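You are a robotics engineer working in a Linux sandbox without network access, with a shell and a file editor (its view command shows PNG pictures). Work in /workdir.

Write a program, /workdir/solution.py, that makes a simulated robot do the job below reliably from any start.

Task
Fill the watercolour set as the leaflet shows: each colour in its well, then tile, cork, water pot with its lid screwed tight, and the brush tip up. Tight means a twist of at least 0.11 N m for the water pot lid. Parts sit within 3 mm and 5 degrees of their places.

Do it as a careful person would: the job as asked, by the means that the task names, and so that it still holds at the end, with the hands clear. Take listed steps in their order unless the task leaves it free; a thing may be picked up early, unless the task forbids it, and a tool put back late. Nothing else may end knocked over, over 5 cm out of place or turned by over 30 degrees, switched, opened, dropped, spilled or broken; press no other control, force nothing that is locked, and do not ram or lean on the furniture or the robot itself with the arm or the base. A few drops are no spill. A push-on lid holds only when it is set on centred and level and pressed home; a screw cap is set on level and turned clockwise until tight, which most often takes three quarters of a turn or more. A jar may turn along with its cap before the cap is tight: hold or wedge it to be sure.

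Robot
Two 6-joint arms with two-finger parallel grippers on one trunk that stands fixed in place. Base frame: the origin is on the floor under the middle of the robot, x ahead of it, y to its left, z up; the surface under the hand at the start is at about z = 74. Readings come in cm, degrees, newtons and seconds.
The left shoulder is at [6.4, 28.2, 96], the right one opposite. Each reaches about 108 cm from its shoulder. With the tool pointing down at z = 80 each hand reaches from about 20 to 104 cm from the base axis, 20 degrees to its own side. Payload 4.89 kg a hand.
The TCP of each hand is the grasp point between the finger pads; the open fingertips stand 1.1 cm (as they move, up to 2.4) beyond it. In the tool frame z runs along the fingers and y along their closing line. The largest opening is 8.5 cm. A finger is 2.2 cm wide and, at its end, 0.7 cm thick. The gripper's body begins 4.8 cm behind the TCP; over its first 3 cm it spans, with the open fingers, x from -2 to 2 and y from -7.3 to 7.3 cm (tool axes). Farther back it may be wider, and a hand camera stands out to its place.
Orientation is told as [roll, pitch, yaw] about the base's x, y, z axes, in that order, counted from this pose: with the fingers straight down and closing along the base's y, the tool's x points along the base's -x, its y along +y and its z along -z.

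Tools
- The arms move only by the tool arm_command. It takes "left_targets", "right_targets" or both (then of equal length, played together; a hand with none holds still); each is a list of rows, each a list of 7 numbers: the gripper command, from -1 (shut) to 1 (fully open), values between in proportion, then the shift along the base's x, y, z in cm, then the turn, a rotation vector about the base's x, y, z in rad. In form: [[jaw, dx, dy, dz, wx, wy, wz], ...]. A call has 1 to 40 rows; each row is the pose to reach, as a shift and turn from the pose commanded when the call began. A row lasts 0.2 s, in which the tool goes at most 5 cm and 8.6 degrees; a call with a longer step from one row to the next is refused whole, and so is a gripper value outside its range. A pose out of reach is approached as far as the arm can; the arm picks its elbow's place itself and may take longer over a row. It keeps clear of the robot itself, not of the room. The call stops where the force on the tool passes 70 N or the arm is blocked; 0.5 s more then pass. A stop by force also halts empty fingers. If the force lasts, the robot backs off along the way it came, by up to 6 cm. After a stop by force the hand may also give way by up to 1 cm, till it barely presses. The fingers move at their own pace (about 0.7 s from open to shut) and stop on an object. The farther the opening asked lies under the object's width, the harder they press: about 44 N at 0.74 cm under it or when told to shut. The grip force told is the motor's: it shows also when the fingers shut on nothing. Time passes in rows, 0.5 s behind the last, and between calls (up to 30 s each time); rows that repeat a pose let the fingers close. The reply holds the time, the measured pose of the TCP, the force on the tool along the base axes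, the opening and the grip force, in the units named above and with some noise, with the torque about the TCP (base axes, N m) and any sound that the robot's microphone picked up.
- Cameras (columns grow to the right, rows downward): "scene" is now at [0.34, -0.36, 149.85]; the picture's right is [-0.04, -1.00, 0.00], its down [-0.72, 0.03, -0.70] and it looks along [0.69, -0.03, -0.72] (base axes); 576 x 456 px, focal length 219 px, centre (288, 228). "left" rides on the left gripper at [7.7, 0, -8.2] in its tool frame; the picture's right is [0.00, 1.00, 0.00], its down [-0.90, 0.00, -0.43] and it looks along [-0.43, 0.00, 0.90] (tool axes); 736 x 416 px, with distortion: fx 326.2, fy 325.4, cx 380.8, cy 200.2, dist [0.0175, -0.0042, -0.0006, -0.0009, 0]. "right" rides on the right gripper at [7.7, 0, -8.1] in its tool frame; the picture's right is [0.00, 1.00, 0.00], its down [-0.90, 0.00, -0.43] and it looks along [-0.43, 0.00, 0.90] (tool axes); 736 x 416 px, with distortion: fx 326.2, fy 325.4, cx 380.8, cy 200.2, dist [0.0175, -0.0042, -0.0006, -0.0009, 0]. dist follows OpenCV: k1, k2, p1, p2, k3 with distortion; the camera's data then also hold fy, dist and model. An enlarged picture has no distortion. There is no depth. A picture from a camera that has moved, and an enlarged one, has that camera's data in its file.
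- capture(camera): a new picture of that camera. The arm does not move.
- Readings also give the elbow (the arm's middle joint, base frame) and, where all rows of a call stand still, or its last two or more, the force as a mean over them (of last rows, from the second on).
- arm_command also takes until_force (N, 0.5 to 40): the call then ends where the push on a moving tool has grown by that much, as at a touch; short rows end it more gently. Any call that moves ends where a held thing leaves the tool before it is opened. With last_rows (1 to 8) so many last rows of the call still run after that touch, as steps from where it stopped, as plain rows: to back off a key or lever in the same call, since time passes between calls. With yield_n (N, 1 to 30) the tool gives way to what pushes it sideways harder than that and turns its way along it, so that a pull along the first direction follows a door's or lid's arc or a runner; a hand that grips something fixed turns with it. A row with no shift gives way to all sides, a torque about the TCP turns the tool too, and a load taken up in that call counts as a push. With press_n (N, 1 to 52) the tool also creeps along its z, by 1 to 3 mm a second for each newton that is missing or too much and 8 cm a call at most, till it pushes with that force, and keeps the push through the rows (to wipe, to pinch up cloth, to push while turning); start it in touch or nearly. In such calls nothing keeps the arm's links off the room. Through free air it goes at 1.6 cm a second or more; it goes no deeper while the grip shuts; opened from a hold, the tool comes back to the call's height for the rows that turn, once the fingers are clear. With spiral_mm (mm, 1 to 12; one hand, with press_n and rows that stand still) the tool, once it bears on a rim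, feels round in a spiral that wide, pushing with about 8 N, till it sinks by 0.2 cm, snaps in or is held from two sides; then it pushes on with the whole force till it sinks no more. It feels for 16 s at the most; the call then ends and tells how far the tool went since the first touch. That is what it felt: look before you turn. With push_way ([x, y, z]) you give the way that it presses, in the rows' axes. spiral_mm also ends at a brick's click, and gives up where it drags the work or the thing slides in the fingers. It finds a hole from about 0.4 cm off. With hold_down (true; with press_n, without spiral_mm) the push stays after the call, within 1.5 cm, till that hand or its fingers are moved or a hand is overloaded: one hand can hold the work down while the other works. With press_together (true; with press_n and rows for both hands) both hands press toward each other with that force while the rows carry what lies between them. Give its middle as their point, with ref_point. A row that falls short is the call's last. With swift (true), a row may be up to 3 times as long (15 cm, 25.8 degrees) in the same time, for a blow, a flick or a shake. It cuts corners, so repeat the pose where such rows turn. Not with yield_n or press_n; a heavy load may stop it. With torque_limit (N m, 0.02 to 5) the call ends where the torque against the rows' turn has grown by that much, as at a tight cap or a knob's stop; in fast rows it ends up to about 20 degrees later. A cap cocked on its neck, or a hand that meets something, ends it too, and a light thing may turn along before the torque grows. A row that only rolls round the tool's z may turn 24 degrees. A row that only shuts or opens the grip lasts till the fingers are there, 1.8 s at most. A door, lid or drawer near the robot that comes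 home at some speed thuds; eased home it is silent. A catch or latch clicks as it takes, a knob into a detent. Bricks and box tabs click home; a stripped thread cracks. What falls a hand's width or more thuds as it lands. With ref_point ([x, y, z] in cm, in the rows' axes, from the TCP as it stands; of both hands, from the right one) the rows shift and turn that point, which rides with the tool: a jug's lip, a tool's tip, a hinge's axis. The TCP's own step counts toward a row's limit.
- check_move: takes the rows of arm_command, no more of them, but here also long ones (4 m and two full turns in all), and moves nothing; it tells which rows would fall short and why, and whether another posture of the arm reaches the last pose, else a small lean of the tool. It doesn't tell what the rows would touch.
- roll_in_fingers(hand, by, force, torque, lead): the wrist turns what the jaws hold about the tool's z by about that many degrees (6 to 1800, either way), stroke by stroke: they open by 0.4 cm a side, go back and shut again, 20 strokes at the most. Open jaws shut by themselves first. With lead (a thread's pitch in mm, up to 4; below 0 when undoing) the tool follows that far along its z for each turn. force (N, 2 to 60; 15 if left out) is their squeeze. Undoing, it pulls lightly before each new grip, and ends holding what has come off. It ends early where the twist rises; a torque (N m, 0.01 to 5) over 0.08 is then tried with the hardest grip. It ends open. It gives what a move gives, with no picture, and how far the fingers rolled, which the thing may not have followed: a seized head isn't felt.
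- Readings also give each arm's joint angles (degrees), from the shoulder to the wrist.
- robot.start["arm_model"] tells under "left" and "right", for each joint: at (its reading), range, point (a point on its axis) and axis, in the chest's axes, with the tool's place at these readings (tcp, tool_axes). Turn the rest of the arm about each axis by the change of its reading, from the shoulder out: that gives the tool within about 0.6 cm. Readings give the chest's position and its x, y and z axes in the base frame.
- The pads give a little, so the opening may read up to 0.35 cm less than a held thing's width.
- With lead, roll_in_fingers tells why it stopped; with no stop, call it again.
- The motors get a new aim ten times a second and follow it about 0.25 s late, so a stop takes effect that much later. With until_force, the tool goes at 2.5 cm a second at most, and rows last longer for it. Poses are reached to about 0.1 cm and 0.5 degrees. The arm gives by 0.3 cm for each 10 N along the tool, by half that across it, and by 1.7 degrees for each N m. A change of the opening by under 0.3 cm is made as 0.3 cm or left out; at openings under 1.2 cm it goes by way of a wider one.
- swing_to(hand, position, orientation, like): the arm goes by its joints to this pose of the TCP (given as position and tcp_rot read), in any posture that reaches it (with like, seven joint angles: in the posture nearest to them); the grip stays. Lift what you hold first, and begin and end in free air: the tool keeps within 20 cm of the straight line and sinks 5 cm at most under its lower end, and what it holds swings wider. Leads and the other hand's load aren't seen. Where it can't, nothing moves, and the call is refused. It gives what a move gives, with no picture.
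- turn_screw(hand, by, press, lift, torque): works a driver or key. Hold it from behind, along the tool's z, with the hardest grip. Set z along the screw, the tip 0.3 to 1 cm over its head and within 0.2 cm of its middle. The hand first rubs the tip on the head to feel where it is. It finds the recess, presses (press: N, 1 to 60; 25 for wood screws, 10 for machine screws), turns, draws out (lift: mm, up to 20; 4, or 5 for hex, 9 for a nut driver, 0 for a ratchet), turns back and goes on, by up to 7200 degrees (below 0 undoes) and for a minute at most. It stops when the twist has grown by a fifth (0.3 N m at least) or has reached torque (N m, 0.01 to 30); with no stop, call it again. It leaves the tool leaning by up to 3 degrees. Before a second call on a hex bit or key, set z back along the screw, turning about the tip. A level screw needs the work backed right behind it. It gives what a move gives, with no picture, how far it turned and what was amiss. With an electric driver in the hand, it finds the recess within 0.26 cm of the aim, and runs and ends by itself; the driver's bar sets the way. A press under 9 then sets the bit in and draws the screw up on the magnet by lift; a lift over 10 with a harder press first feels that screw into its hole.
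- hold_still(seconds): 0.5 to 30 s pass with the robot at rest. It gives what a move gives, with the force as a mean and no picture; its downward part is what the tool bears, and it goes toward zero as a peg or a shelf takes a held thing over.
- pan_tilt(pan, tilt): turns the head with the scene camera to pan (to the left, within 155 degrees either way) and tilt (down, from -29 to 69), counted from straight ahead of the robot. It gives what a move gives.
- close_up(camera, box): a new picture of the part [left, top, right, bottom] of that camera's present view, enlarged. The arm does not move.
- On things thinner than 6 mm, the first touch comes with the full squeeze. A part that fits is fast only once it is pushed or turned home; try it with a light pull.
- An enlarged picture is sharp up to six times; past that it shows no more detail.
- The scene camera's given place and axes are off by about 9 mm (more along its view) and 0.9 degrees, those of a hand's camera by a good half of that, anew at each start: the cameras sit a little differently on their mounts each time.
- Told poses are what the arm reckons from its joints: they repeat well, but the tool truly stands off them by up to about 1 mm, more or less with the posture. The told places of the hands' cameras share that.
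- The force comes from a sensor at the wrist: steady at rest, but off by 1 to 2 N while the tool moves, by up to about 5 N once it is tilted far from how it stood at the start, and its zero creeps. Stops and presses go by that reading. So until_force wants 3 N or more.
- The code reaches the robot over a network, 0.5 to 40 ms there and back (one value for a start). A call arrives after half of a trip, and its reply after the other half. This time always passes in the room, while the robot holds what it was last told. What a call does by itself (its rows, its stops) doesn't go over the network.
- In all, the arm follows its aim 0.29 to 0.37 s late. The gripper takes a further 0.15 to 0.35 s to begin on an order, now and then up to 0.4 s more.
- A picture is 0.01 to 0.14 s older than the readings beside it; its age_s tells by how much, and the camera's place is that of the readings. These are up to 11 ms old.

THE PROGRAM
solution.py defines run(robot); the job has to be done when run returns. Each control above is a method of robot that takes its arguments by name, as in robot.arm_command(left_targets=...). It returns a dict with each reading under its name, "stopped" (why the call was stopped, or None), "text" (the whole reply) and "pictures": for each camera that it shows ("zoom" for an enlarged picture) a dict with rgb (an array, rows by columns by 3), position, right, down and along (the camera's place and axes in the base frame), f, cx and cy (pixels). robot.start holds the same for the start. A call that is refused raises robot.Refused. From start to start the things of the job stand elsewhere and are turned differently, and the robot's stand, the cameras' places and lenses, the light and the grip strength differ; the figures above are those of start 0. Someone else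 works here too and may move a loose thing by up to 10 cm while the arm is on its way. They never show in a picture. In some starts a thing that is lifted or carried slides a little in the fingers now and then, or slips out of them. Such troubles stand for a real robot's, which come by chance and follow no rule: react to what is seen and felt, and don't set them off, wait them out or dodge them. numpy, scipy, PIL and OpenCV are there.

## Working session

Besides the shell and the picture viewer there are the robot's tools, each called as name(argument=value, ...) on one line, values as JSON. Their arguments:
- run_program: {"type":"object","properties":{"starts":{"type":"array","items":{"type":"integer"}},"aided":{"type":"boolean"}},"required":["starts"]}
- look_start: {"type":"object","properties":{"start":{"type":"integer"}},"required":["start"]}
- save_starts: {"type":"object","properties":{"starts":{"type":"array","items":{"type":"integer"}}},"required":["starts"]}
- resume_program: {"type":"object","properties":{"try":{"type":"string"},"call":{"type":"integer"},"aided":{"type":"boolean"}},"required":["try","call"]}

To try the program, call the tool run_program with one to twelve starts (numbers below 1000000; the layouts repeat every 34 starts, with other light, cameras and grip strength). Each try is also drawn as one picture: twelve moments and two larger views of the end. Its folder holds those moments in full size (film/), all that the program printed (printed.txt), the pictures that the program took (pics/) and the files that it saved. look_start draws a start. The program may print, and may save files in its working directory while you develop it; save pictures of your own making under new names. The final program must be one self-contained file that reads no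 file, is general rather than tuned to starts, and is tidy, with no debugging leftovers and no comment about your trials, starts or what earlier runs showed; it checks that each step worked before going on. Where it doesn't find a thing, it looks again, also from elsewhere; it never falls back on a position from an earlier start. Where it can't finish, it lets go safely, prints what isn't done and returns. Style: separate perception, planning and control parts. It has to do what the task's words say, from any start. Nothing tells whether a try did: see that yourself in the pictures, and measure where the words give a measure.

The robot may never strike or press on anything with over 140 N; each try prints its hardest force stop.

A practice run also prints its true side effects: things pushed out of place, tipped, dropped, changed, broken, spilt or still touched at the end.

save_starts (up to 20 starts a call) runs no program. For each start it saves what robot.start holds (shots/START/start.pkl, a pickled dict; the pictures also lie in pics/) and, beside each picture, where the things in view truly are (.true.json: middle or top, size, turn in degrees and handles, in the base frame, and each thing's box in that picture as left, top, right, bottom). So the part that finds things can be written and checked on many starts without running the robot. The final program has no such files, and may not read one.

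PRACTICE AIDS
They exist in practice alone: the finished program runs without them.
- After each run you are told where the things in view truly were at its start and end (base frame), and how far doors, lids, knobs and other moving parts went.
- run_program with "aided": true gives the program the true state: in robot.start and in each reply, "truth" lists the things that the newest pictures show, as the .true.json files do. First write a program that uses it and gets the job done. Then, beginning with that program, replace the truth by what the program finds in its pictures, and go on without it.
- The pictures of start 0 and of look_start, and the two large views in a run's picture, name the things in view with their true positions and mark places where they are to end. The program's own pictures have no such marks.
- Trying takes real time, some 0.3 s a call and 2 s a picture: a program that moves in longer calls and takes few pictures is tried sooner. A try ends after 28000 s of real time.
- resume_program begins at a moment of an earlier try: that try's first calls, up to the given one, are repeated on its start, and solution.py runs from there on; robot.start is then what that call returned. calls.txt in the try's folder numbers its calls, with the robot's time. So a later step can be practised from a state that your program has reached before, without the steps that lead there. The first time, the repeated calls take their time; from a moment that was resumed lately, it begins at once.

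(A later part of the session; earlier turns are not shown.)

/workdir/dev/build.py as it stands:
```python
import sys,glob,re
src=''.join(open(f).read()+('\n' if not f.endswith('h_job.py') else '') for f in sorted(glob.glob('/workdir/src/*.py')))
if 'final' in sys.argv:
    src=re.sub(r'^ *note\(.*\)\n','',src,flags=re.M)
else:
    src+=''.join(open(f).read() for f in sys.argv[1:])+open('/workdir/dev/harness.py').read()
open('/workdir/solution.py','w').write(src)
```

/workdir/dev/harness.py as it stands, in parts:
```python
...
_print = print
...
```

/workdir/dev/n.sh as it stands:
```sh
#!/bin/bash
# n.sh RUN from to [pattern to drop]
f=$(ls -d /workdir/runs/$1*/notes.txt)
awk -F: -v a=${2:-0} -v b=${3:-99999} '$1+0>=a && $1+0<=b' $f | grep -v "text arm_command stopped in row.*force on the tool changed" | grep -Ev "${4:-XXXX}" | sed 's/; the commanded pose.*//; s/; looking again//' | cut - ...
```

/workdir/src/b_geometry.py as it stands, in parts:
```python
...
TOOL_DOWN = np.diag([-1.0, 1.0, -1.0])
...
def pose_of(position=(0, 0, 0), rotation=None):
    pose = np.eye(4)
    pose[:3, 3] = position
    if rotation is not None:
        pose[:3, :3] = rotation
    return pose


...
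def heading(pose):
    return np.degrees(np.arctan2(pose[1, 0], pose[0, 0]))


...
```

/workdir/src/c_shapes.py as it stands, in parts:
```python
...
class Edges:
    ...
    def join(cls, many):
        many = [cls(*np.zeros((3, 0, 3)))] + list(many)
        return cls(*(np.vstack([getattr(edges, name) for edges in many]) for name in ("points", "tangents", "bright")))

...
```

View /workdir/runs/011_start59/film.png

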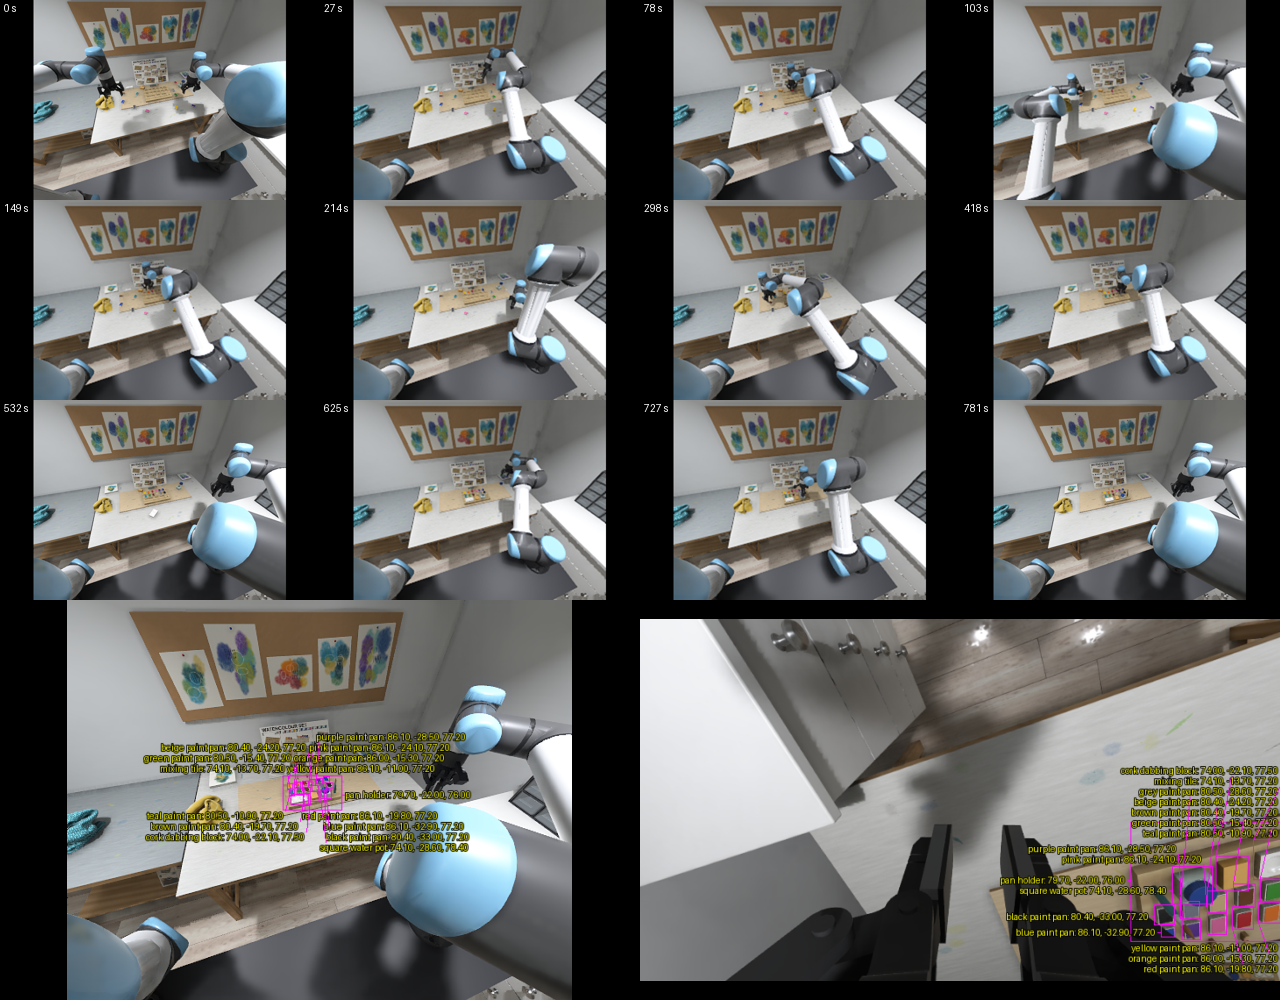

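```bash
cd /workdir && grep -n "colours\|transfer" runs/011_start59/notes.txt | grep -B1 "transfer \(grey\|black\|beige\|brown\)" | cut -c1-110; grep -c "" runs/011_start59/calls.txt; sed -n 396,399p runs/011_start59/calls.txt | cut -c1-100; W=120 dev/n.sh 011_start54 0 999 'text arm|colours|gripped|last look|holder \[0.[89]|in hand|inspect|transfer|down|seated|stroke|dropped'; cat > dev/x3.py <<'EOF'

def experiment(robot):
    def tool(r):
        return pose_of(r["right_position"], Rotation.from_euler("xyz", r["right_tcp_rot"], degrees=True).as_matrix() @ TOOL_DOWN)
    jaw = 2 * (4.28 - 0.9) / 8.52 - 1
    out = []
    def step(deg, **kw):
        r = robot.arm_command(right_targets=[[jaw, 0, 0, 0, 0, 0, np.radians(deg)]] * 3, **kw)
        out.append(f"{heading(tool(r)):.1f}:{r['right_moment'][2]:.2f}" + ("SOUND" if "crack" in r["text"] else ""))
        return r
    for i in range(30):
        r = step(-2, press_n=12.0)
        if r["right_moment"][2] > 0.45: break
    _print(" ".join(out)); out.clear()
    for i in range(16):
        r = step(1.5, press_n=12.0)
    _print(" ".join(out))
EOF
python3 dev/build.py dev/x3.py
```

```text
81:147: colours [[2 brown] [17 black]]
82:147: transfer brown left 4.55 5.80 4.00 <90.0,15.3,77.7 h164 z[-0.01, 0.0, -1.0]> [0.00 0.00 1.00] [0.00 0.
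89:162: colours [[2 brown] [15 black]]
90:162: transfer brown right 1.65 4.40 2.60 <76.9,6.3,77.8 h-135 z[0.01, -0.0, -1.0]> None [0.00 0.00 0.00]
--
124:211: colours [[3 black] [11 grey]]
125:211: transfer black right 3.26 4.40 2.60 <66.0,5.0,77.4 h178 z[0.36, -0.0, -0.93]> None [0.00 0.00 0.00]
135:226: colours [[0 grey] [9 black]]
136:226: transfer grey right 1.13 4.40 2.60 <80.6,-41.9,77.8 h179 z[0.01, -0.0, -1.0]> None [0.00 0.00 0.00]
146:241: colours [[4 beige] [12 brown]]
147:241: transfer beige right 1.90 4.40 2.60 <79.7,-60.2,77.8 h111 z[0.01, 0.0, -1.0]> None [0.00 0.00 0.00]
435
396 726.6 s arm_command
397 727.6 s arm_command
398 728.7 s arm_command
399 729.7 s arm_command
6: find_set 0.89 0.85
35: calibration [0.90 0.94 0.91 0.98 0.89 0.98 0.99 0.26 0.87 0.93 0.89]
35: holder [79.71 -18.87 77.07] -178.90 board [83.11 -12.05 74.87] 0.04
35: seen [[red pan(81.09,-53.27,75.20 h-87 t20) 0.90 1.36] [purple pan(73.22,-37.03,75.66 h-24 t0) 0.86 1.56] [teal pan(
64: holder [0.74] [-1.1 0.2 -0.1mm -0.1 0.1 -0.0d]
68: holder [0.78] [-0.0 0.1 -0.0mm -0.1 0.0 -0.0d]
75: PRINT yellow: the part isn't where it was measured
84: gone pan(65.80,-25.07,75.24 h-49 t13) None 0.08
84: seen [[yellow pan(59.94,-23.67,74.73 h-55 t2) 0.78 1.31]]
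95: holder [0.77] [0.9 -0.2 0.1mm 0.0 0.1 0.1d]
99: holder [0.79] [0.2 0.2 0.1mm 0.0 0.1 0.0d]
155: holder [0.76] [-0.2 -0.0 -0.0mm 0.0 0.1 0.0d]
185: holder [0.79] [-0.1 0.2 -0.2mm 0.0 0.1 0.1d]
189: holder [0.72] [0.2 -0.1 0.2mm -0.0 0.0 -0.0d]
215: holder [0.73] [-0.2 0.0 0.1mm -0.0 0.0 0.0d]
219: holder [0.70] [0.0 -0.1 0.0mm -0.1 0.0 -0.0d]
230: holder [0.74] [-0.1 0.3 -0.1mm -0.0 0.1 0.0d]
234: holder [0.67] [-0.5 -0.1 0.1mm -0.1 0.0 -0.0d]
244: stop <77.1,7.9,74.9 h-90 z[0.0, 0.0, 1.0]>
263: spiral [-0.80 1.90 -1.60] [-3.8 1.1 2.3mm -0.1 0.1 0.6d]
266: holder [0.57] [-1.4 0.9 0.2mm -0.0 -0.0 0.9d]
276: stop <81.1,7.9,74.9 h90 z[0.0, 0.0, 1.0]>
314: holder [0.73] [-0.3 0.4 -0.1mm -0.0 0.0 -0.3d]
325: holder [0.75] [-0.4 -0.4 0.2mm -0.0 0.0 0.1d]
325: pot [0.94] [0.5 -0.1 0.0mm 0.0 0.0 -0.3d]
327: spiral [0.50 0.00 0.60] [-2.4 1.2 4.8mm -0.6 -0.3 -0.2d]
338: twist 0.09 [-5.40 -0.80 12.10] <84.8,-11.8,82.0 h80 z[0.02, 0.01, -1.0]>
339: twist 0.11 [-4.70 -0.60 12.30] <84.8,-11.8,82.0 h80 z[0.02, 0.01, -1.0]>
340: twist 0.13 [-4.50 -1.20 12.50] <84.8,-11.8,82.0 h79 z[0.02, 0.01, -1.0]>
341: twist 0.14 [-4.00 -1.40 12.40] <84.8,-11.8,82.0 h78 z[0.02, 0.01, -1.0]>
342: twist 0.15 [-3.80 -1.20 10.90] <84.8,-11.8,82.0 h77 z[0.02, 0.01, -1.0]>
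343: twist 0.14 [-4.60 -1.00 12.80] <84.8,-11.8,82.0 h76 z[0.02, 0.01, -1.0]>
344: twist 0.15 [-4.10 -1.00 12.50] <84.8,-11.8,82.0 h75 z[0.02, 0.0, -1.0]>
345: twist 0.16 [-4.60 -0.80 12.50] <84.8,-11.8,82.0 h74 z[0.02, 0.0, -1.0]>
346: twist 0.16 [-3.80 -0.50 10.80] <84.9,-11.8,82.0 h73 z[0.02, 0.0, -1.0]>
347: twist 0.17 [-5.70 -0.70 11.50] <84.9,-11.8,82.0 h72 z[0.02, 0.0, -1.0]>
348: twist 0.18 [-6.50 -0.90 13.30] <84.9,-11.8,82.0 h71 z[0.02, 0.0, -1.0]>
349: twist 0.19 [-4.50 -1.30 10.80] <84.9,-11.8,82.0 h70 z[0.02, 0.0, -1.0]>
350: held twist 0.18
364: holder [0.64] [-0.5 0.6 0.2mm -0.0 0.0 -0.1d]
376: seen []
376: PRINT The set is filled.
```

resume_program(try="011_start59", call=396)

```text
start 59: the program ran to its end; ended at 758 s after 25 calls; force stops 0; side effects: pan lid is still touched; picture: runs/012_start59/film.png
truly, at the start (base frame, cm): pan holder middle [79.6, -22.0, 76.0], turned -90.0 degrees; yellow paint pan middle [55.7, -35.4, 74.8], turned 54.0 degrees; orange paint pan middle [97.0, 15.7, 75.7], turned 176.0 degrees; red paint pan middle [93.9, -50.1, 75.7], turned -72.0 degrees; pink paint pan middle [59.1, -6.7, 74.8], turned -36.0 degrees; purple paint pan middle [52.9, -53.3, 74.8], turned -45.0 degrees; blue paint pan middle [77.1, 15.9, 75.7], turned -122.0 degrees; teal paint pan middle [85.6, 0.0, 75.7], turned 63.0 degrees; green paint pan middle [72.2, -41.5, 75.7], turned -83.0 degrees; brown paint pan middle [90.0, 15.4, 75.7], turned 164.0 degrees; beige paint pan middle [79.7, -60.3, 75.7], turned 21.0 degrees; grey paint pan middle [80.6, -42.0, 75.7], turned -91.0 degrees; black paint pan middle [66.9, 4.9, 75.4], turned -92.0 degrees; mixing tile middle [99.7, 8.0, 75.4], turned -87.0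 degrees; cork dabbing block middle [94.2, -7.2, 76.0], turned 149.0 degrees; square water pot middle [85.3, -53.3, 76.9], turned -69.0 degrees
truly, at the end (base frame, cm): pan holder middle [79.7, -22.0, 76.0], turned -90.0 degrees; yellow paint pan middle [86.1, -11.0, 77.2], turned 90.0 degrees; orange paint pan middle [86.1, -15.3, 77.2], turned 90.0 degrees; red paint pan middle [86.1, -19.8, 77.2], turned -90.0 degrees; pink paint pan middle [86.1, -24.2, 77.2], turned -90.0 degrees; purple paint pan middle [86.1, -28.5, 77.2], turned -90.0 degrees; blue paint pan middle [86.2, -32.9, 77.2], turned -90.0 degrees; teal paint pan middle [80.5, -10.9, 77.2], turned 90.0 degrees; green paint pan middle [80.5, -15.4, 77.2], turned -90.0 degrees; brown paint pan middle [80.5, -19.8, 77.2], turned 90.0 degrees; beige paint pan middle [80.5, -24.2, 77.2], turned 90.0 degrees; grey paint pan middle [80.5, -28.6, 77.2], turned -89.0 degrees; black paint pan middle [80.5, -33.0, 77.2], turned -90.0 degrees; mixing tile middle [74.1, -13.8, 77.2], turned -90.0 degrees; cork dabbing block middle [74.1, -22.2, 77.5], turned 90.0 degrees; square water pot middle [74.1, -28.6, 78.4], turned -89.0 degrees
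76.6:0.10 74.8:0.12 72.6:0.15 70.6:0.12 68.7:0.18 66.7:0.19 64.9:0.17 62.6:0.20 61.5:0.65
61.8:0.03 63.1:-0.08 64.3:-0.18 65.9:-0.20 67.4:-0.19 69.1:-0.20 70.3:-0.19 71.9:-0.18 73.1:-0.16 74.8:-0.16 76.4:-0.17 77.8:-0.16 79.6:-0.16 80.8:-0.15 82.6:-0.14 84.0:-0.12
real 28 cpu 1
```

```bash
cd /workdir && wc -l src/*.py && ls dev runs
```

```text
    40 src/a_head.py
   116 src/b_geometry.py
   248 src/c_shapes.py
   187 src/d1_fit.py
   281 src/d2_detect.py
   142 src/d3_world.py
    85 src/e_kin.py
   364 src/f_plan.py
   157 src/g_rig.py
   522 src/h_job.py
  2142 total
dev:
build.py
cam0.py
ed.py
gather.py
hand_010_start34.pkl
hand_010_start42.pkl
harness.py
kin0.py
lib0.py
lib2.py
m0.pkl
mc.py
mont.py
n.sh
p.py
replay.py
run1.py
stats.py
t1.py
t10.py
t11.py
t12.py
t13.py
t14.py
t15.py
t2.py
t3.py
t4.py
t5.py
t6.py
t7.py
t8.py
t9.py
x1.py
x2.py
x3.py

runs:
003_start0
004_start0
005_start0
006_start0
007_start0
008_start0
009_start0
010_start34
010_start42
011_start54
011_start59
012_start59
```

```bash
cd /workdir && cat src/h_job.py
```

```text
# --------------------------------------------------------------------------------------
# Control: the job, step by step
# --------------------------------------------------------------------------------------

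SWEEP = ((10, 0), (10, 19), (10, 38), (-8, 38), (-8, 19), (-8, 0), (-8, -19), (10, -19), (10, -38), (-8, -38),
         (-26, -38), (-26, -19), (-26, 0), (-26, 19), (-26, 38))


class Load:
    """A part in a hand: its pose in the tool frame, and its width between the pads, now and once it lies square."""

    def __init__(self, side, thing, name, in_hand, width, narrowest):
        self.side, self.thing, self.name, self.shape = side, thing, name, thing.shape
        self.in_hand, self.width, self.narrowest = in_hand, width, narrowest

    def tool_for(self, pose):
        return pose @ inverse(self.in_hand)


class Job:
    """Runs the leaflet's steps. One arm works at a time; the other waits at the side."""

    def __init__(self, robot):
        self.rig = Rig(robot)
        self.place = self.planner = self.load = self.working = None
        self.setbacks = 0

    # Moving about

    def parking_pose(self, side):
        outward = self.rig.linkages[side].outward
        return pose_of((36, 54 * outward, 108), turn(Z, 20 * outward) @ TOOL_DOWN)

    def park(self):
        side = self.working
        if side:
            try:
                self.travel(side, self.parking_pose(side))
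            except Setback:
                self.rig.lift(side, 12)
                self.rig.move(side, [self.parking_pose(side)], stride=3.0)
            self.working = None

    def travel(self, side, goal, opening=None):
        """Takes a hand, with what it holds, to a pose."""
        if self.working != side:
            self.park()
        self.working = side
        rig, load = self.rig, self.load
        if load:
            spheres = np.vstack([hand_spheres(load.width), load_spheres(load.shape, load.in_hand)])
        else:
            spheres = hand_spheres(max(rig.opening(side), opening or 0))
        corners = self.planner.path(side, rig.aims[side], goal, spheres, load and load.thing)
        if corners is None:
            raise Setback("there is no free path")
        stopped = rig.move(side, corners, opening, 3.5 if load else 4.5)
        if stopped or gap_between(rig.tool(side), goal)[0] > 0.6:
            raise Setback(f"the hand didn't arrive ({stopped})")

    # Getting to know the workplace

    def start(self):
        rig = self.rig
        for side in SIDES:
            rig.move(side, [self.parking_pose(side)])
        self.working = None
        self.place = Workplace(*self.find_set())
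        self.planner = Planner(rig.linkages, rig.cameras, self.place)
        rig.face(self.place.board[:3, 3] - 10 * X)
        overview = self.overview()
        self.calibrate(overview)
        self.take_stock(overview)
        self.sweep(STEPS)

    def find_set(self):
        """Rough poses of the board and the holder; the head looks round till it sees them."""
        for azimuth in (0, -35, 35, -70, 70):
            centre = turn(Z, azimuth) @ (72, 0, TABLE_HEIGHT + BOARD_SIZE[2] + HOLDER_SIZE[2])
            self.rig.face(centre)
            view = self.rig.panorama(Box(pose_of(centre, turn(Z, azimuth)), (33, 66, 0)).corners(), 650)
            holder = find_slab(view, HOLDER, centre, (28, 45), range(0, 360, 3))
            under = holder.pose[:3, 3] - Z * HOLDER_SIZE[2]
            board = find_slab(view, BOARD, under, (12, 28), np.arange(-45, 45, 1.5) + azimuth)
            note("find_set", holder.support, board.support)
            if holder.support > 0.6 and board.support > 0.4:
                return board.pose, holder.pose
        raise Setback("the holder isn't in sight")

    def overview(self):
        area = Box.between((-40, -52, 0), (26, 52, 2)).moved(self.place.board)
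        return self.rig.panorama(area.corners(), 1250)

    def calibrate(self, overview):
        """Finds how the cameras sit on their mounts, from views of the holder."""
        rig, place = self.rig, self.place
        views = [overview]
        for side in SIDES:
            for tool in self.planner.calibration_views(side):
                self.travel(side, tool)
                views.append(rig.look_at(side, HOLDER.body.moved(place.holder).grown(-2 * (X + Y)), most=1.5))
        seen = []
        for view in views:
            rough = find_slab(view, HOLDER, place.holder[:3, 3], (13, 13), heading(place.holder) + np.arange(-45, 46, 3))
            seen.append((view, fit_pose(HOLDER, rough.pose, [view], 0.15, leeway(2.0, 3.0))))
        note("calibration", [round(fit.support, 2) for _, fit in seen])
        seen = [(view, fit) for view, fit in seen if fit.support > 0.6]
        if {view.camera for view, _ in seen} != set(rig.mounts):
            raise Setback("a camera doesn't show the holder")
        holder, mounts = calibrate(*zip(*seen), levelled(seen[-1][1].pose))
        rig.mounts.update(mounts)
        place.move_holder(holder)
        overview.pose = overview.told @ rig.mounts["scene"]
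        level = holder[2, 3] - HOLDER_SIZE[2]
        board = find_slab(overview, BOARD, np.r_[place.board[:2, 3], level], (4, 4), heading(place.board) + np.arange(-3, 4)).pose
        place.board = pose_of(overview.at_height(overview.project(board[:3, 3]), level), turn(Z, heading(board)))
        note("holder", holder[:3, 3], heading(holder), "board", place.board[:3, 3], heading(place.board))

    def take_stock(self, view):
        """Brings the list of things up to date from an overview."""
        place = self.place
        place.clutter = find_clutter(view, place.board)
        for thing in list(place.things):
            fit = fit_pose(thing.shape, thing.pose, [view], 0.3, leeway(0.15, 1.5, rise=0.08), place.screens_around(thing))
            if fit.supports and fit.support < (0.4 if thing.seated_as else 0.55):
                note("gone", thing, thing.seated_as, fit.support)
                if thing.seated_as:
                    thing.seated_as = None
                else:
                    place.things.remove(thing)
        self.add_sightings(view)

    def add_sightings(self, view):
        place, things = self.place, []
        for sighting in detect(view, [shape for shape in KINDS if place.wanted(shape)], place.ground):
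            things.append(Thing(sighting.shape, sighting.pose, sighting.support))
            things[-1].note_paint(view, close=False)
        place.add(things)
        note("seen", [(name, thing, thing.support, thing.misfit(name)) for name, thing in place.naming().items() if thing in things])
        note("dropped", [(thing, thing.support) for thing in things if not any(overlap(thing, other) for other in place.things)])

    def survey(self):
        """Looks over the whole workplace again, with the arms out of the way."""
        self.park()
        view = self.overview()
        self.refind_holder(view)
        self.take_stock(view)

    def refind_holder(self, view):
        """Follows the holder if a picture shows that it has been moved."""
        place = self.place
        slab, level = place.filled_holder(), place.holder[2, 3]
        here = fit_pose(slab, place.holder, [view], 0.3, leeway(0.3, 0.2, spin=1.0, rise=0.05))
        if here.support < 0.7:
            rough = find_slab(view, slab, place.holder[:3, 3], (14, 14), heading(place.holder) + np.arange(-60, 61, 3))
            guess = pose_of(np.r_[rough.pose[:2, 3], level], turn(Z, heading(rough.pose)))
            there = fit_pose(slab, guess, [view], 0.7, leeway(1.0, 0.2, spin=3.0, rise=0.05))
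            note("refind holder", here.support, there.support, there.pose[:3, 3])
            here = there if there.support > here.support + 0.1 else here
        if here.support > 0.55 and max(gap_between(here.pose, place.holder)) > 0.3:
            place.move_holder(here.pose)

    def sweep(self, names):
        """Looks from above with the hands' cameras, first at what the head can't see, till the named parts are found."""
        side_on = turn(Z, 110 * self.setbacks) @ X
        for x, y in SWEEP:
            if all(self.place.knows(name) for name in names):
                return
            point = carry(self.place.board, (x, y, 0))
            options = [(strain + 1.5 * (side != self.working) + 3 * direction @ side_on, side, tool) for side in SIDES
                       for tool, direction, strain in self.planner.viewpoints(side, point, (32,), (12, 28), (-30, 0, 30))]
            if options:
                _, side, tool = min(options, key=lambda option: option[0])
                self.travel(side, tool, MAX_OPENING)
                self.add_sightings(self.rig.look_at(side, Box(pose_of(point), (11, 16, 1))))

    # Taking a part

    def inspect(self, thing, side, tool):
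        """Measures a part from two directions; tells the pictures that it used."""
        views = []
        for viewpoint in self.planner.inspection_views(side, thing, tool):
            self.travel(side, viewpoint, MAX_OPENING)
            views.append(self.rig.look_at(side, thing.shape.body.moved(thing.pose).grown(2.2), most=3.0))
        fit = measure_part(thing.shape, thing.pose, views, self.place.ground, self.place.screens_around(thing))
        note("inspect", thing, fit.supports, Thing(thing.shape, fit.pose, 0))
        if len(fit.supports) < 2 or min(fit.supports) < 0.3 or fit.support < 0.6 - 0.05 * min(thing.doubts, 3):
            self.place.refute(thing)
            raise Setback("the part isn't where it was seen")
        thing.pose, thing.support = fit.pose, 1.0
        for view in views:
            thing.note_paint(view, close=True)
        note("colours", sorted((round(thing.misfit(name)), name) for name in PAINTS)[:2])
        return views

    def grasp(self, thing, name, transfer, views):
        """Closes the fingers on a part, after a last look from just above it."""
        rig, side, shape, grip = self.rig, transfer.side, thing.shape, transfer.grip
        self.travel(side, transfer.tool @ pose_of(-Z * STAND_OFF), transfer.opening)
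        view = rig.look_at(side, shape.body.moved(thing.pose).grown(1.0), most=2.0)
        screens = self.place.screens_around(thing)
        views = [other for other in views if other.camera == side] + [view]
        fit = fit_pose(shape, thing.pose, views, 0.2, leeway(0.1, 0.5), screens)
        last = fit_pose(shape, fit.pose, [view], 0.2, leeway(0.1, 0.2, spin=1.0, rise=0.02), screens)
        note("last look", fit.supports, last.support, step_between(thing.pose, last.pose))
        if last.support < 0.45:
            self.place.shunned.append(transfer.tool)
            raise Setback("the part isn't where it was measured")
        tool = nearest_likeness(shape, last.pose, thing.pose) @ inverse(thing.pose) @ transfer.tool
        thing.pose = tool @ inverse(grip.pose)
        if rig.move(side, [tool @ pose_of(-Z * (STAND_OFF - 0.5)), tool], stride=0.5, until_force=6.0):
            self.place.shunned.append(tool)
            raise Setback("a finger touched something on the way down")
        rig.set_jaws(side, grip.width - SQUEEZE)
        note("gripped", rig.opening(side), grip.width, rig.readings[side + "_grasp_force"], step_between(tool, rig.tool(side)))
        width = float(np.clip(rig.opening(side), grip.width, grip.span))
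        if not -0.45 < rig.opening(side) - width < 0.3:
            rig.set_jaws(side, transfer.opening)
            self.place.shunned.append(tool)
            raise Setback("the fingers didn't close on the part")
        turned = grip.skew * (grip.span - width) / max(grip.span - grip.width, 1e-6)
        middle = pose_of(shape.body.pose[:3, 3])
        in_hand = inverse(rig.tool(side)) @ thing.pose @ nudged(middle, np.r_[0, 0, 0, turned]) @ inverse(middle)
        in_hand[1, 3] -= middle_of(shape, in_hand)[1]
        self.load = Load(side, thing, name, in_hand, width, grip.width)
        rig.held_width[side] = width

    def holding(self):
        load = self.load
        return load is not None and load.narrowest - 0.45 < self.rig.opening(load.side) < load.width + 0.3

    def check_hold(self):
        if not self.holding():
            raise Setback("the part has slipped out")

    def measure_load(self, view):
        """Finds how the part sits in the fingers; tells whether the picture shows that."""
        self.check_hold()
        load, tool = self.load, self.rig.tool_in(view)
        holder = HOLDER.body.moved(self.place.holder).grown(-0.05)
        fit = fit_in_hand(load.shape, tool, load.in_hand, Z * (fingertip(load.width) - 0.6), view, [holder])
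        note("in hand", fit.supports, step_between(load.in_hand, inverse(tool) @ fit.pose))
        if fit.support > 0.45:
            load.in_hand = nearest_likeness(load.shape, inverse(tool) @ fit.pose, load.in_hand)
        load.thing.pose = tool @ load.in_hand
        return fit.support > 0.45

    # Putting a part down

    def let_go(self, room):
        """Opens the fingers and draws the hand back."""
        rig, load = self.rig, self.load
        load.thing.pose = rig.tool(load.side) @ load.in_hand
        rig.set_jaws(load.side, load.width + room)
        self.load, rig.held_width[load.side] = None, None
        rig.draw_back(load.side, STAND_OFF)

    def set_down(self, ups):
        """Sets the held part down on free, flat ground, with one of some axes up."""
        rig, load = self.rig, self.load
        stop = self.planner.resting_stop(load, ups)
        if stop is None:
            raise Setback("there is no room to set the part down")
        note("stop", stop)
        self.travel(load.side, load.tool_for(shifted(stop, 1.5 * Z)))
        self.measure_load(rig.look(load.side))
        rig.move(load.side, [load.tool_for(shifted(stop, -0.3 * Z))], stride=0.15, settle=1, until_force=4.0)
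        self.let_go(1.2)

    def put_aside(self):
        """Sets the held part down on free ground, or failing that on whatever is under it."""
        rig, load = self.rig, self.load
        up = up_axis(rig.tool(load.side) @ load.in_hand)
        try:
            rig.lift(load.side, 1.5)
            self.set_down([X] if load.shape is BRUSH else [Z] if up[2] > 0 else [Z, up])
        except Setback as setback:
            print(f"{load.name}: {setback}")
        if self.holding():
            rig.move(load.side, [shifted(rig.aims[load.side], -15 * Z)], stride=0.4, until_force=4.0)
            self.let_go(1.2)

    # Putting a part into its place

    def measure_holder(self, view):
        place = self.place
        screens = [box.grown(0.25) for thing in place.things for box in thing.boxes()
                   if np.linalg.norm(thing.pose[:3, 3] - place.holder[:3, 3]) < 28]
        fit = fit_pose(HOLDER, place.holder, [view], 0.3, leeway(0.3, 0.15, spin=1.0, rise=0.05), screens)
        note("holder", fit.supports, step_between(place.holder, fit.pose))
        if fit.support < 0.5:
            raise Setback("the holder isn't where it was")
        place.move_holder(fit.pose)

    def sight(self):
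        """Measures the held part and its place in one picture."""
        load, place = self.load, self.place
        view = self.rig.look(load.side)
        if not self.measure_load(view):
            raise Setback("the part doesn't show in the fingers")
        self.measure_holder(view)
        if load.name == "lid":
            pot = place.seated("pot")
            screens = [box.grown(0.15) for box in load.thing.boxes()] + place.screens_around(pot)
            fit = fit_pose(POT, pot.pose, [view], 0.15, leeway(0.1, 0.2, spin=1.0, rise=0.02), screens)
            note("pot", fit.supports, step_between(pot.pose, fit.pose))
            if fit.support < 0.4:
                raise Setback("the pot isn't where it was")
            pot.pose = fit.pose

    def tool_over_seat(self, spin, height):
        return self.load.tool_for(shifted(self.place.seat(self.load.name) @ spin, height * Z))

    def line_up(self, spin):
        """Holds the part over its seat, till a picture shows it nearly in line."""
        height = depth_of(self.load.name) + 1.0
        for _ in range(3):
            goal = self.tool_over_seat(spin, height)
            if gap_between(self.rig.tool(self.load.side), goal)[0] > 2.5:
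                self.travel(self.load.side, goal)
            elif self.rig.move(self.load.side, [goal], stride=0.6):
                raise Setback("the part can't be lined up")
            self.sight()
            distance, angle = gap_between(goal, self.tool_over_seat(spin, height))
            if distance < 0.2 and angle < 2.0:
                return

    def lower(self, spin):
        """Lowers the part by touch, feeling for the opening if it meets the rim; tells whether it went in."""
        rig, side, depth = self.rig, self.load.side, depth_of(self.load.name)
        seated = self.tool_over_seat(spin, 0)

        def on_rim():
            return rig.tool(side)[2, 3] - seated[2, 3] > min(0.6 * depth, 0.7)

        way = [shifted(seated, height * Z) for height in (depth + 0.6, -0.3)]
        rig.move(side, way, stride=0.12, settle=1, until_force=4.0)
        note("down", rig.force(side), step_between(seated, rig.tool(side)))
        self.check_hold()
        if on_rim():
            rig.move(side, [], settle=5, press_n=8.0, spiral_mm=3.0, push_way=[0.0, 0.0, -1.0])
            note("spiral", rig.force(side), step_between(seated, rig.tool(side)))
            self.check_hold()
        return not on_rim()

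    def insert(self):
        """Puts the held part into its place, or the lid over the neck."""
        spin = self.planner.seat_for(self.load)
        if spin is None:
            raise Setback("the grip doesn't suit the place")
        for _ in range(3):
            self.line_up(spin)
            if self.lower(spin):
                return
            self.rig.lift(self.load.side, 0.8)
        raise Setback("the part doesn't go into its place")

    def check_seat(self, thing, name, side):
        """Looks whether a part that was let go of sits in its place."""
        place, view = self.place, self.rig.look(side)
        self.measure_holder(view)
        seat = nearest_likeness(thing.shape, place.seat(name), thing.pose)
        screens = place.screens_around(thing)
        held = fit_pose(thing.shape, seat, [view], 0.15, leeway(0.1, 0.3, spin=1.5, rise=0.03), screens)
        free = fit_pose(thing.shape, seat, [view], 0.5, leeway(0.4, 8.0), screens)
        fit = free if free.support > held.support + 0.15 else held
        thing.pose = nearest_likeness(thing.shape, fit.pose, seat)
        note("seated", name, held.support, free.support, step_between(seat, held.pose), step_between(seat, free.pose))
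        if fit.support < 0.6 or not place.sits(thing, name):
            raise Setback("the part doesn't sit in its place")
        thing.seated_as = name

    # The lid

    def turn_lid(self, degrees, pace, **options):
        """Turns the tool clockwise about the pot's axis."""
        side, centre = self.load.side, pose_of(self.place.seat("lid")[:3, 3])
        count = max(1, int(abs(degrees) / pace))
        turns = [centre @ pose_of(rotation=turn(Z, -degrees * (index + 1) / count)) @ inverse(centre) for index in range(count)]
        return self.rig.follow(side, [motion @ self.rig.aims[side] for motion in turns + turns[-1:]], **options)

    def regrip_lid(self):
        """Opens the fingers, turns the wrist back and takes the lid again, centred and at the same height."""
        rig, load = self.rig, self.load
        side, linkage = load.side, rig.linkages[load.side]
        lid = rig.tool(side) @ load.in_hand
        position = lid[:3, 3] + Z * (LID_GRIP_HEIGHT + 0.1 + fingertip(load.width))
        rig.set_jaws(side, load.width + 1.2)
        rig.move(side, [linkage.with_spin(position, -Z, -LID_STROKE)])
        rig.set_jaws(side, load.width - SQUEEZE)
        self.check_hold()
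        load.in_hand = inverse(rig.tool(side)) @ lid

    def tighten(self, zero):
        """Turns the lid on a degree at a time, pressing the holder down; tells whether it comes to bear the twist."""
        side = self.load.side
        for _ in range(12):
            self.turn_lid(1.0, 1.0, press_n=3 * LID_PRESS)
            note("twist", self.rig.twist(side) - zero, self.rig.force(side), self.rig.tool(side))
            if self.rig.twist(side) - zero > 1.9 * LID_TWIST:
                break
        self.rig.call("hold_still", seconds=0.5)
        note("held twist", self.rig.twist(side) - zero)
        return self.rig.twist(side) - zero > 1.4 * LID_TWIST

    def screw_lid(self):
        """Turns the lid clockwise under a light push, stroke by stroke, till it is tight."""
        rig, side = self.rig, self.load.side
        zero = rig.twist(side)
        for _ in range(24):
            room = LID_STROKE - rig.linkages[side].spin(rig.tool(side))
            if room < 20:
                self.regrip_lid()
                zero = rig.twist(side)
            elif self.turn_lid(min(room - 12, 115), 3.0, press_n=LID_PRESS, torque_limit=0.8 * LID_TWIST) and self.tighten(zero):
                return
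            note("stroke", rig.tool(side), rig.force(side), rig.twist(side) - zero)
            self.check_hold()
        raise Setback("the lid doesn't get tight")

    # The whole job

    def choose(self, name):
        """Finds and measures the named part: the thing, its next move and the pictures. None if it proves another."""
        place, planner = self.place, self.planner
        self.sweep([name])
        thing = place.naming().get(name)
        if thing is None:
            raise Setback("the part isn't in sight")
        transfer = planner.transfer(thing, name, self.working)
        side, tool = (transfer.side, transfer.tool) if transfer else planner.nearest_arm(thing)
        views = self.inspect(thing, side, tool)
        if place.naming().get(name) is not thing:
            return None
        if thing.misfit(name) > 25 + 5 * thing.doubts:
            place.refute(thing)
            raise Setback("the pan doesn't show that paint")
        if name != "lid" and place.sits(thing, name):
            thing.seated_as = name
            return None
        transfer = planner.transfer(thing, name, side)
        if transfer is None:
            raise Setback("no grip on the part is free")
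        note("transfer", name, transfer.side, transfer.cost, transfer.opening, transfer.grip.width, transfer.tool, transfer.up, transfer.grip.skew)
        return thing, transfer, views

    def advance(self, name):
        """Brings the named part one move nearer to its place."""
        choice = self.choose(name)
        if choice is None:
            return
        thing, transfer, views = choice
        on_pot = name == "lid" and gap_between(thing.pose, self.place.seat(name))[0] < 0.7
        self.grasp(thing, name, transfer, views)
        if not on_pot:
            if self.rig.lift(transfer.side, 1.5):
                raise Setback("the part didn't come up")
            if transfer.up is not None:
                self.set_down([transfer.up])
                return
            self.insert()
        if name == "lid":
            self.screw_lid()
        self.let_go(RELEASE)
        self.check_seat(thing, name, transfer.side)

    def clear_hands(self):
        """Sets down what is still held and draws the hand back."""
        rig, load = self.rig, self.load
        if self.holding():
            if load.name == "lid" and gap_between(rig.tool(load.side) @ load.in_hand, self.place.seat("lid"))[0] < 0.6:
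                self.let_go(1.2)
            else:
                self.put_aside()
        if self.load:
            self.place.things.remove(load.thing)
            self.load, rig.held_width[load.side] = None, None
            rig.set_jaws(load.side, load.width + RELEASE)
        if self.working:
            rig.draw_back(self.working, 2.0)

    def undone(self):
        return [name for name in STEPS if not (self.place and self.place.seated(name))]

    def prepare(self):
        for _ in range(3):
            try:
                return self.start()
            except Setback as setback:
                print(f"{setback}; starting again")
        raise Setback("the set can't be made out")

    def fill(self):
        """Always works on the first step that isn't done, and looks over the whole set at the end."""
        self.prepare()
        tries = dict.fromkeys(STEPS, 0)
        while self.undone():
            name = self.undone()[0]
            tries[name] += 1
            if tries[name] > ATTEMPTS:
                raise Setback(f"{name} doesn't get into its place")
            try:
                self.advance(name)
                if not self.undone():
                    self.survey()
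            except Setback as setback:
                print(f"{name}: {setback}; looking again")
                self.setbacks += 1
                self.clear_hands()
                self.survey()


def run(robot):
    job = Job(robot)
    try:
        job.fill()
    except Setback as setback:
        print(f"Giving up: {setback}")
        job.clear_hands()
        job.park()
    print("Not done: " + ", ".join(job.undone()) if job.undone() else "The set is filled.")
```

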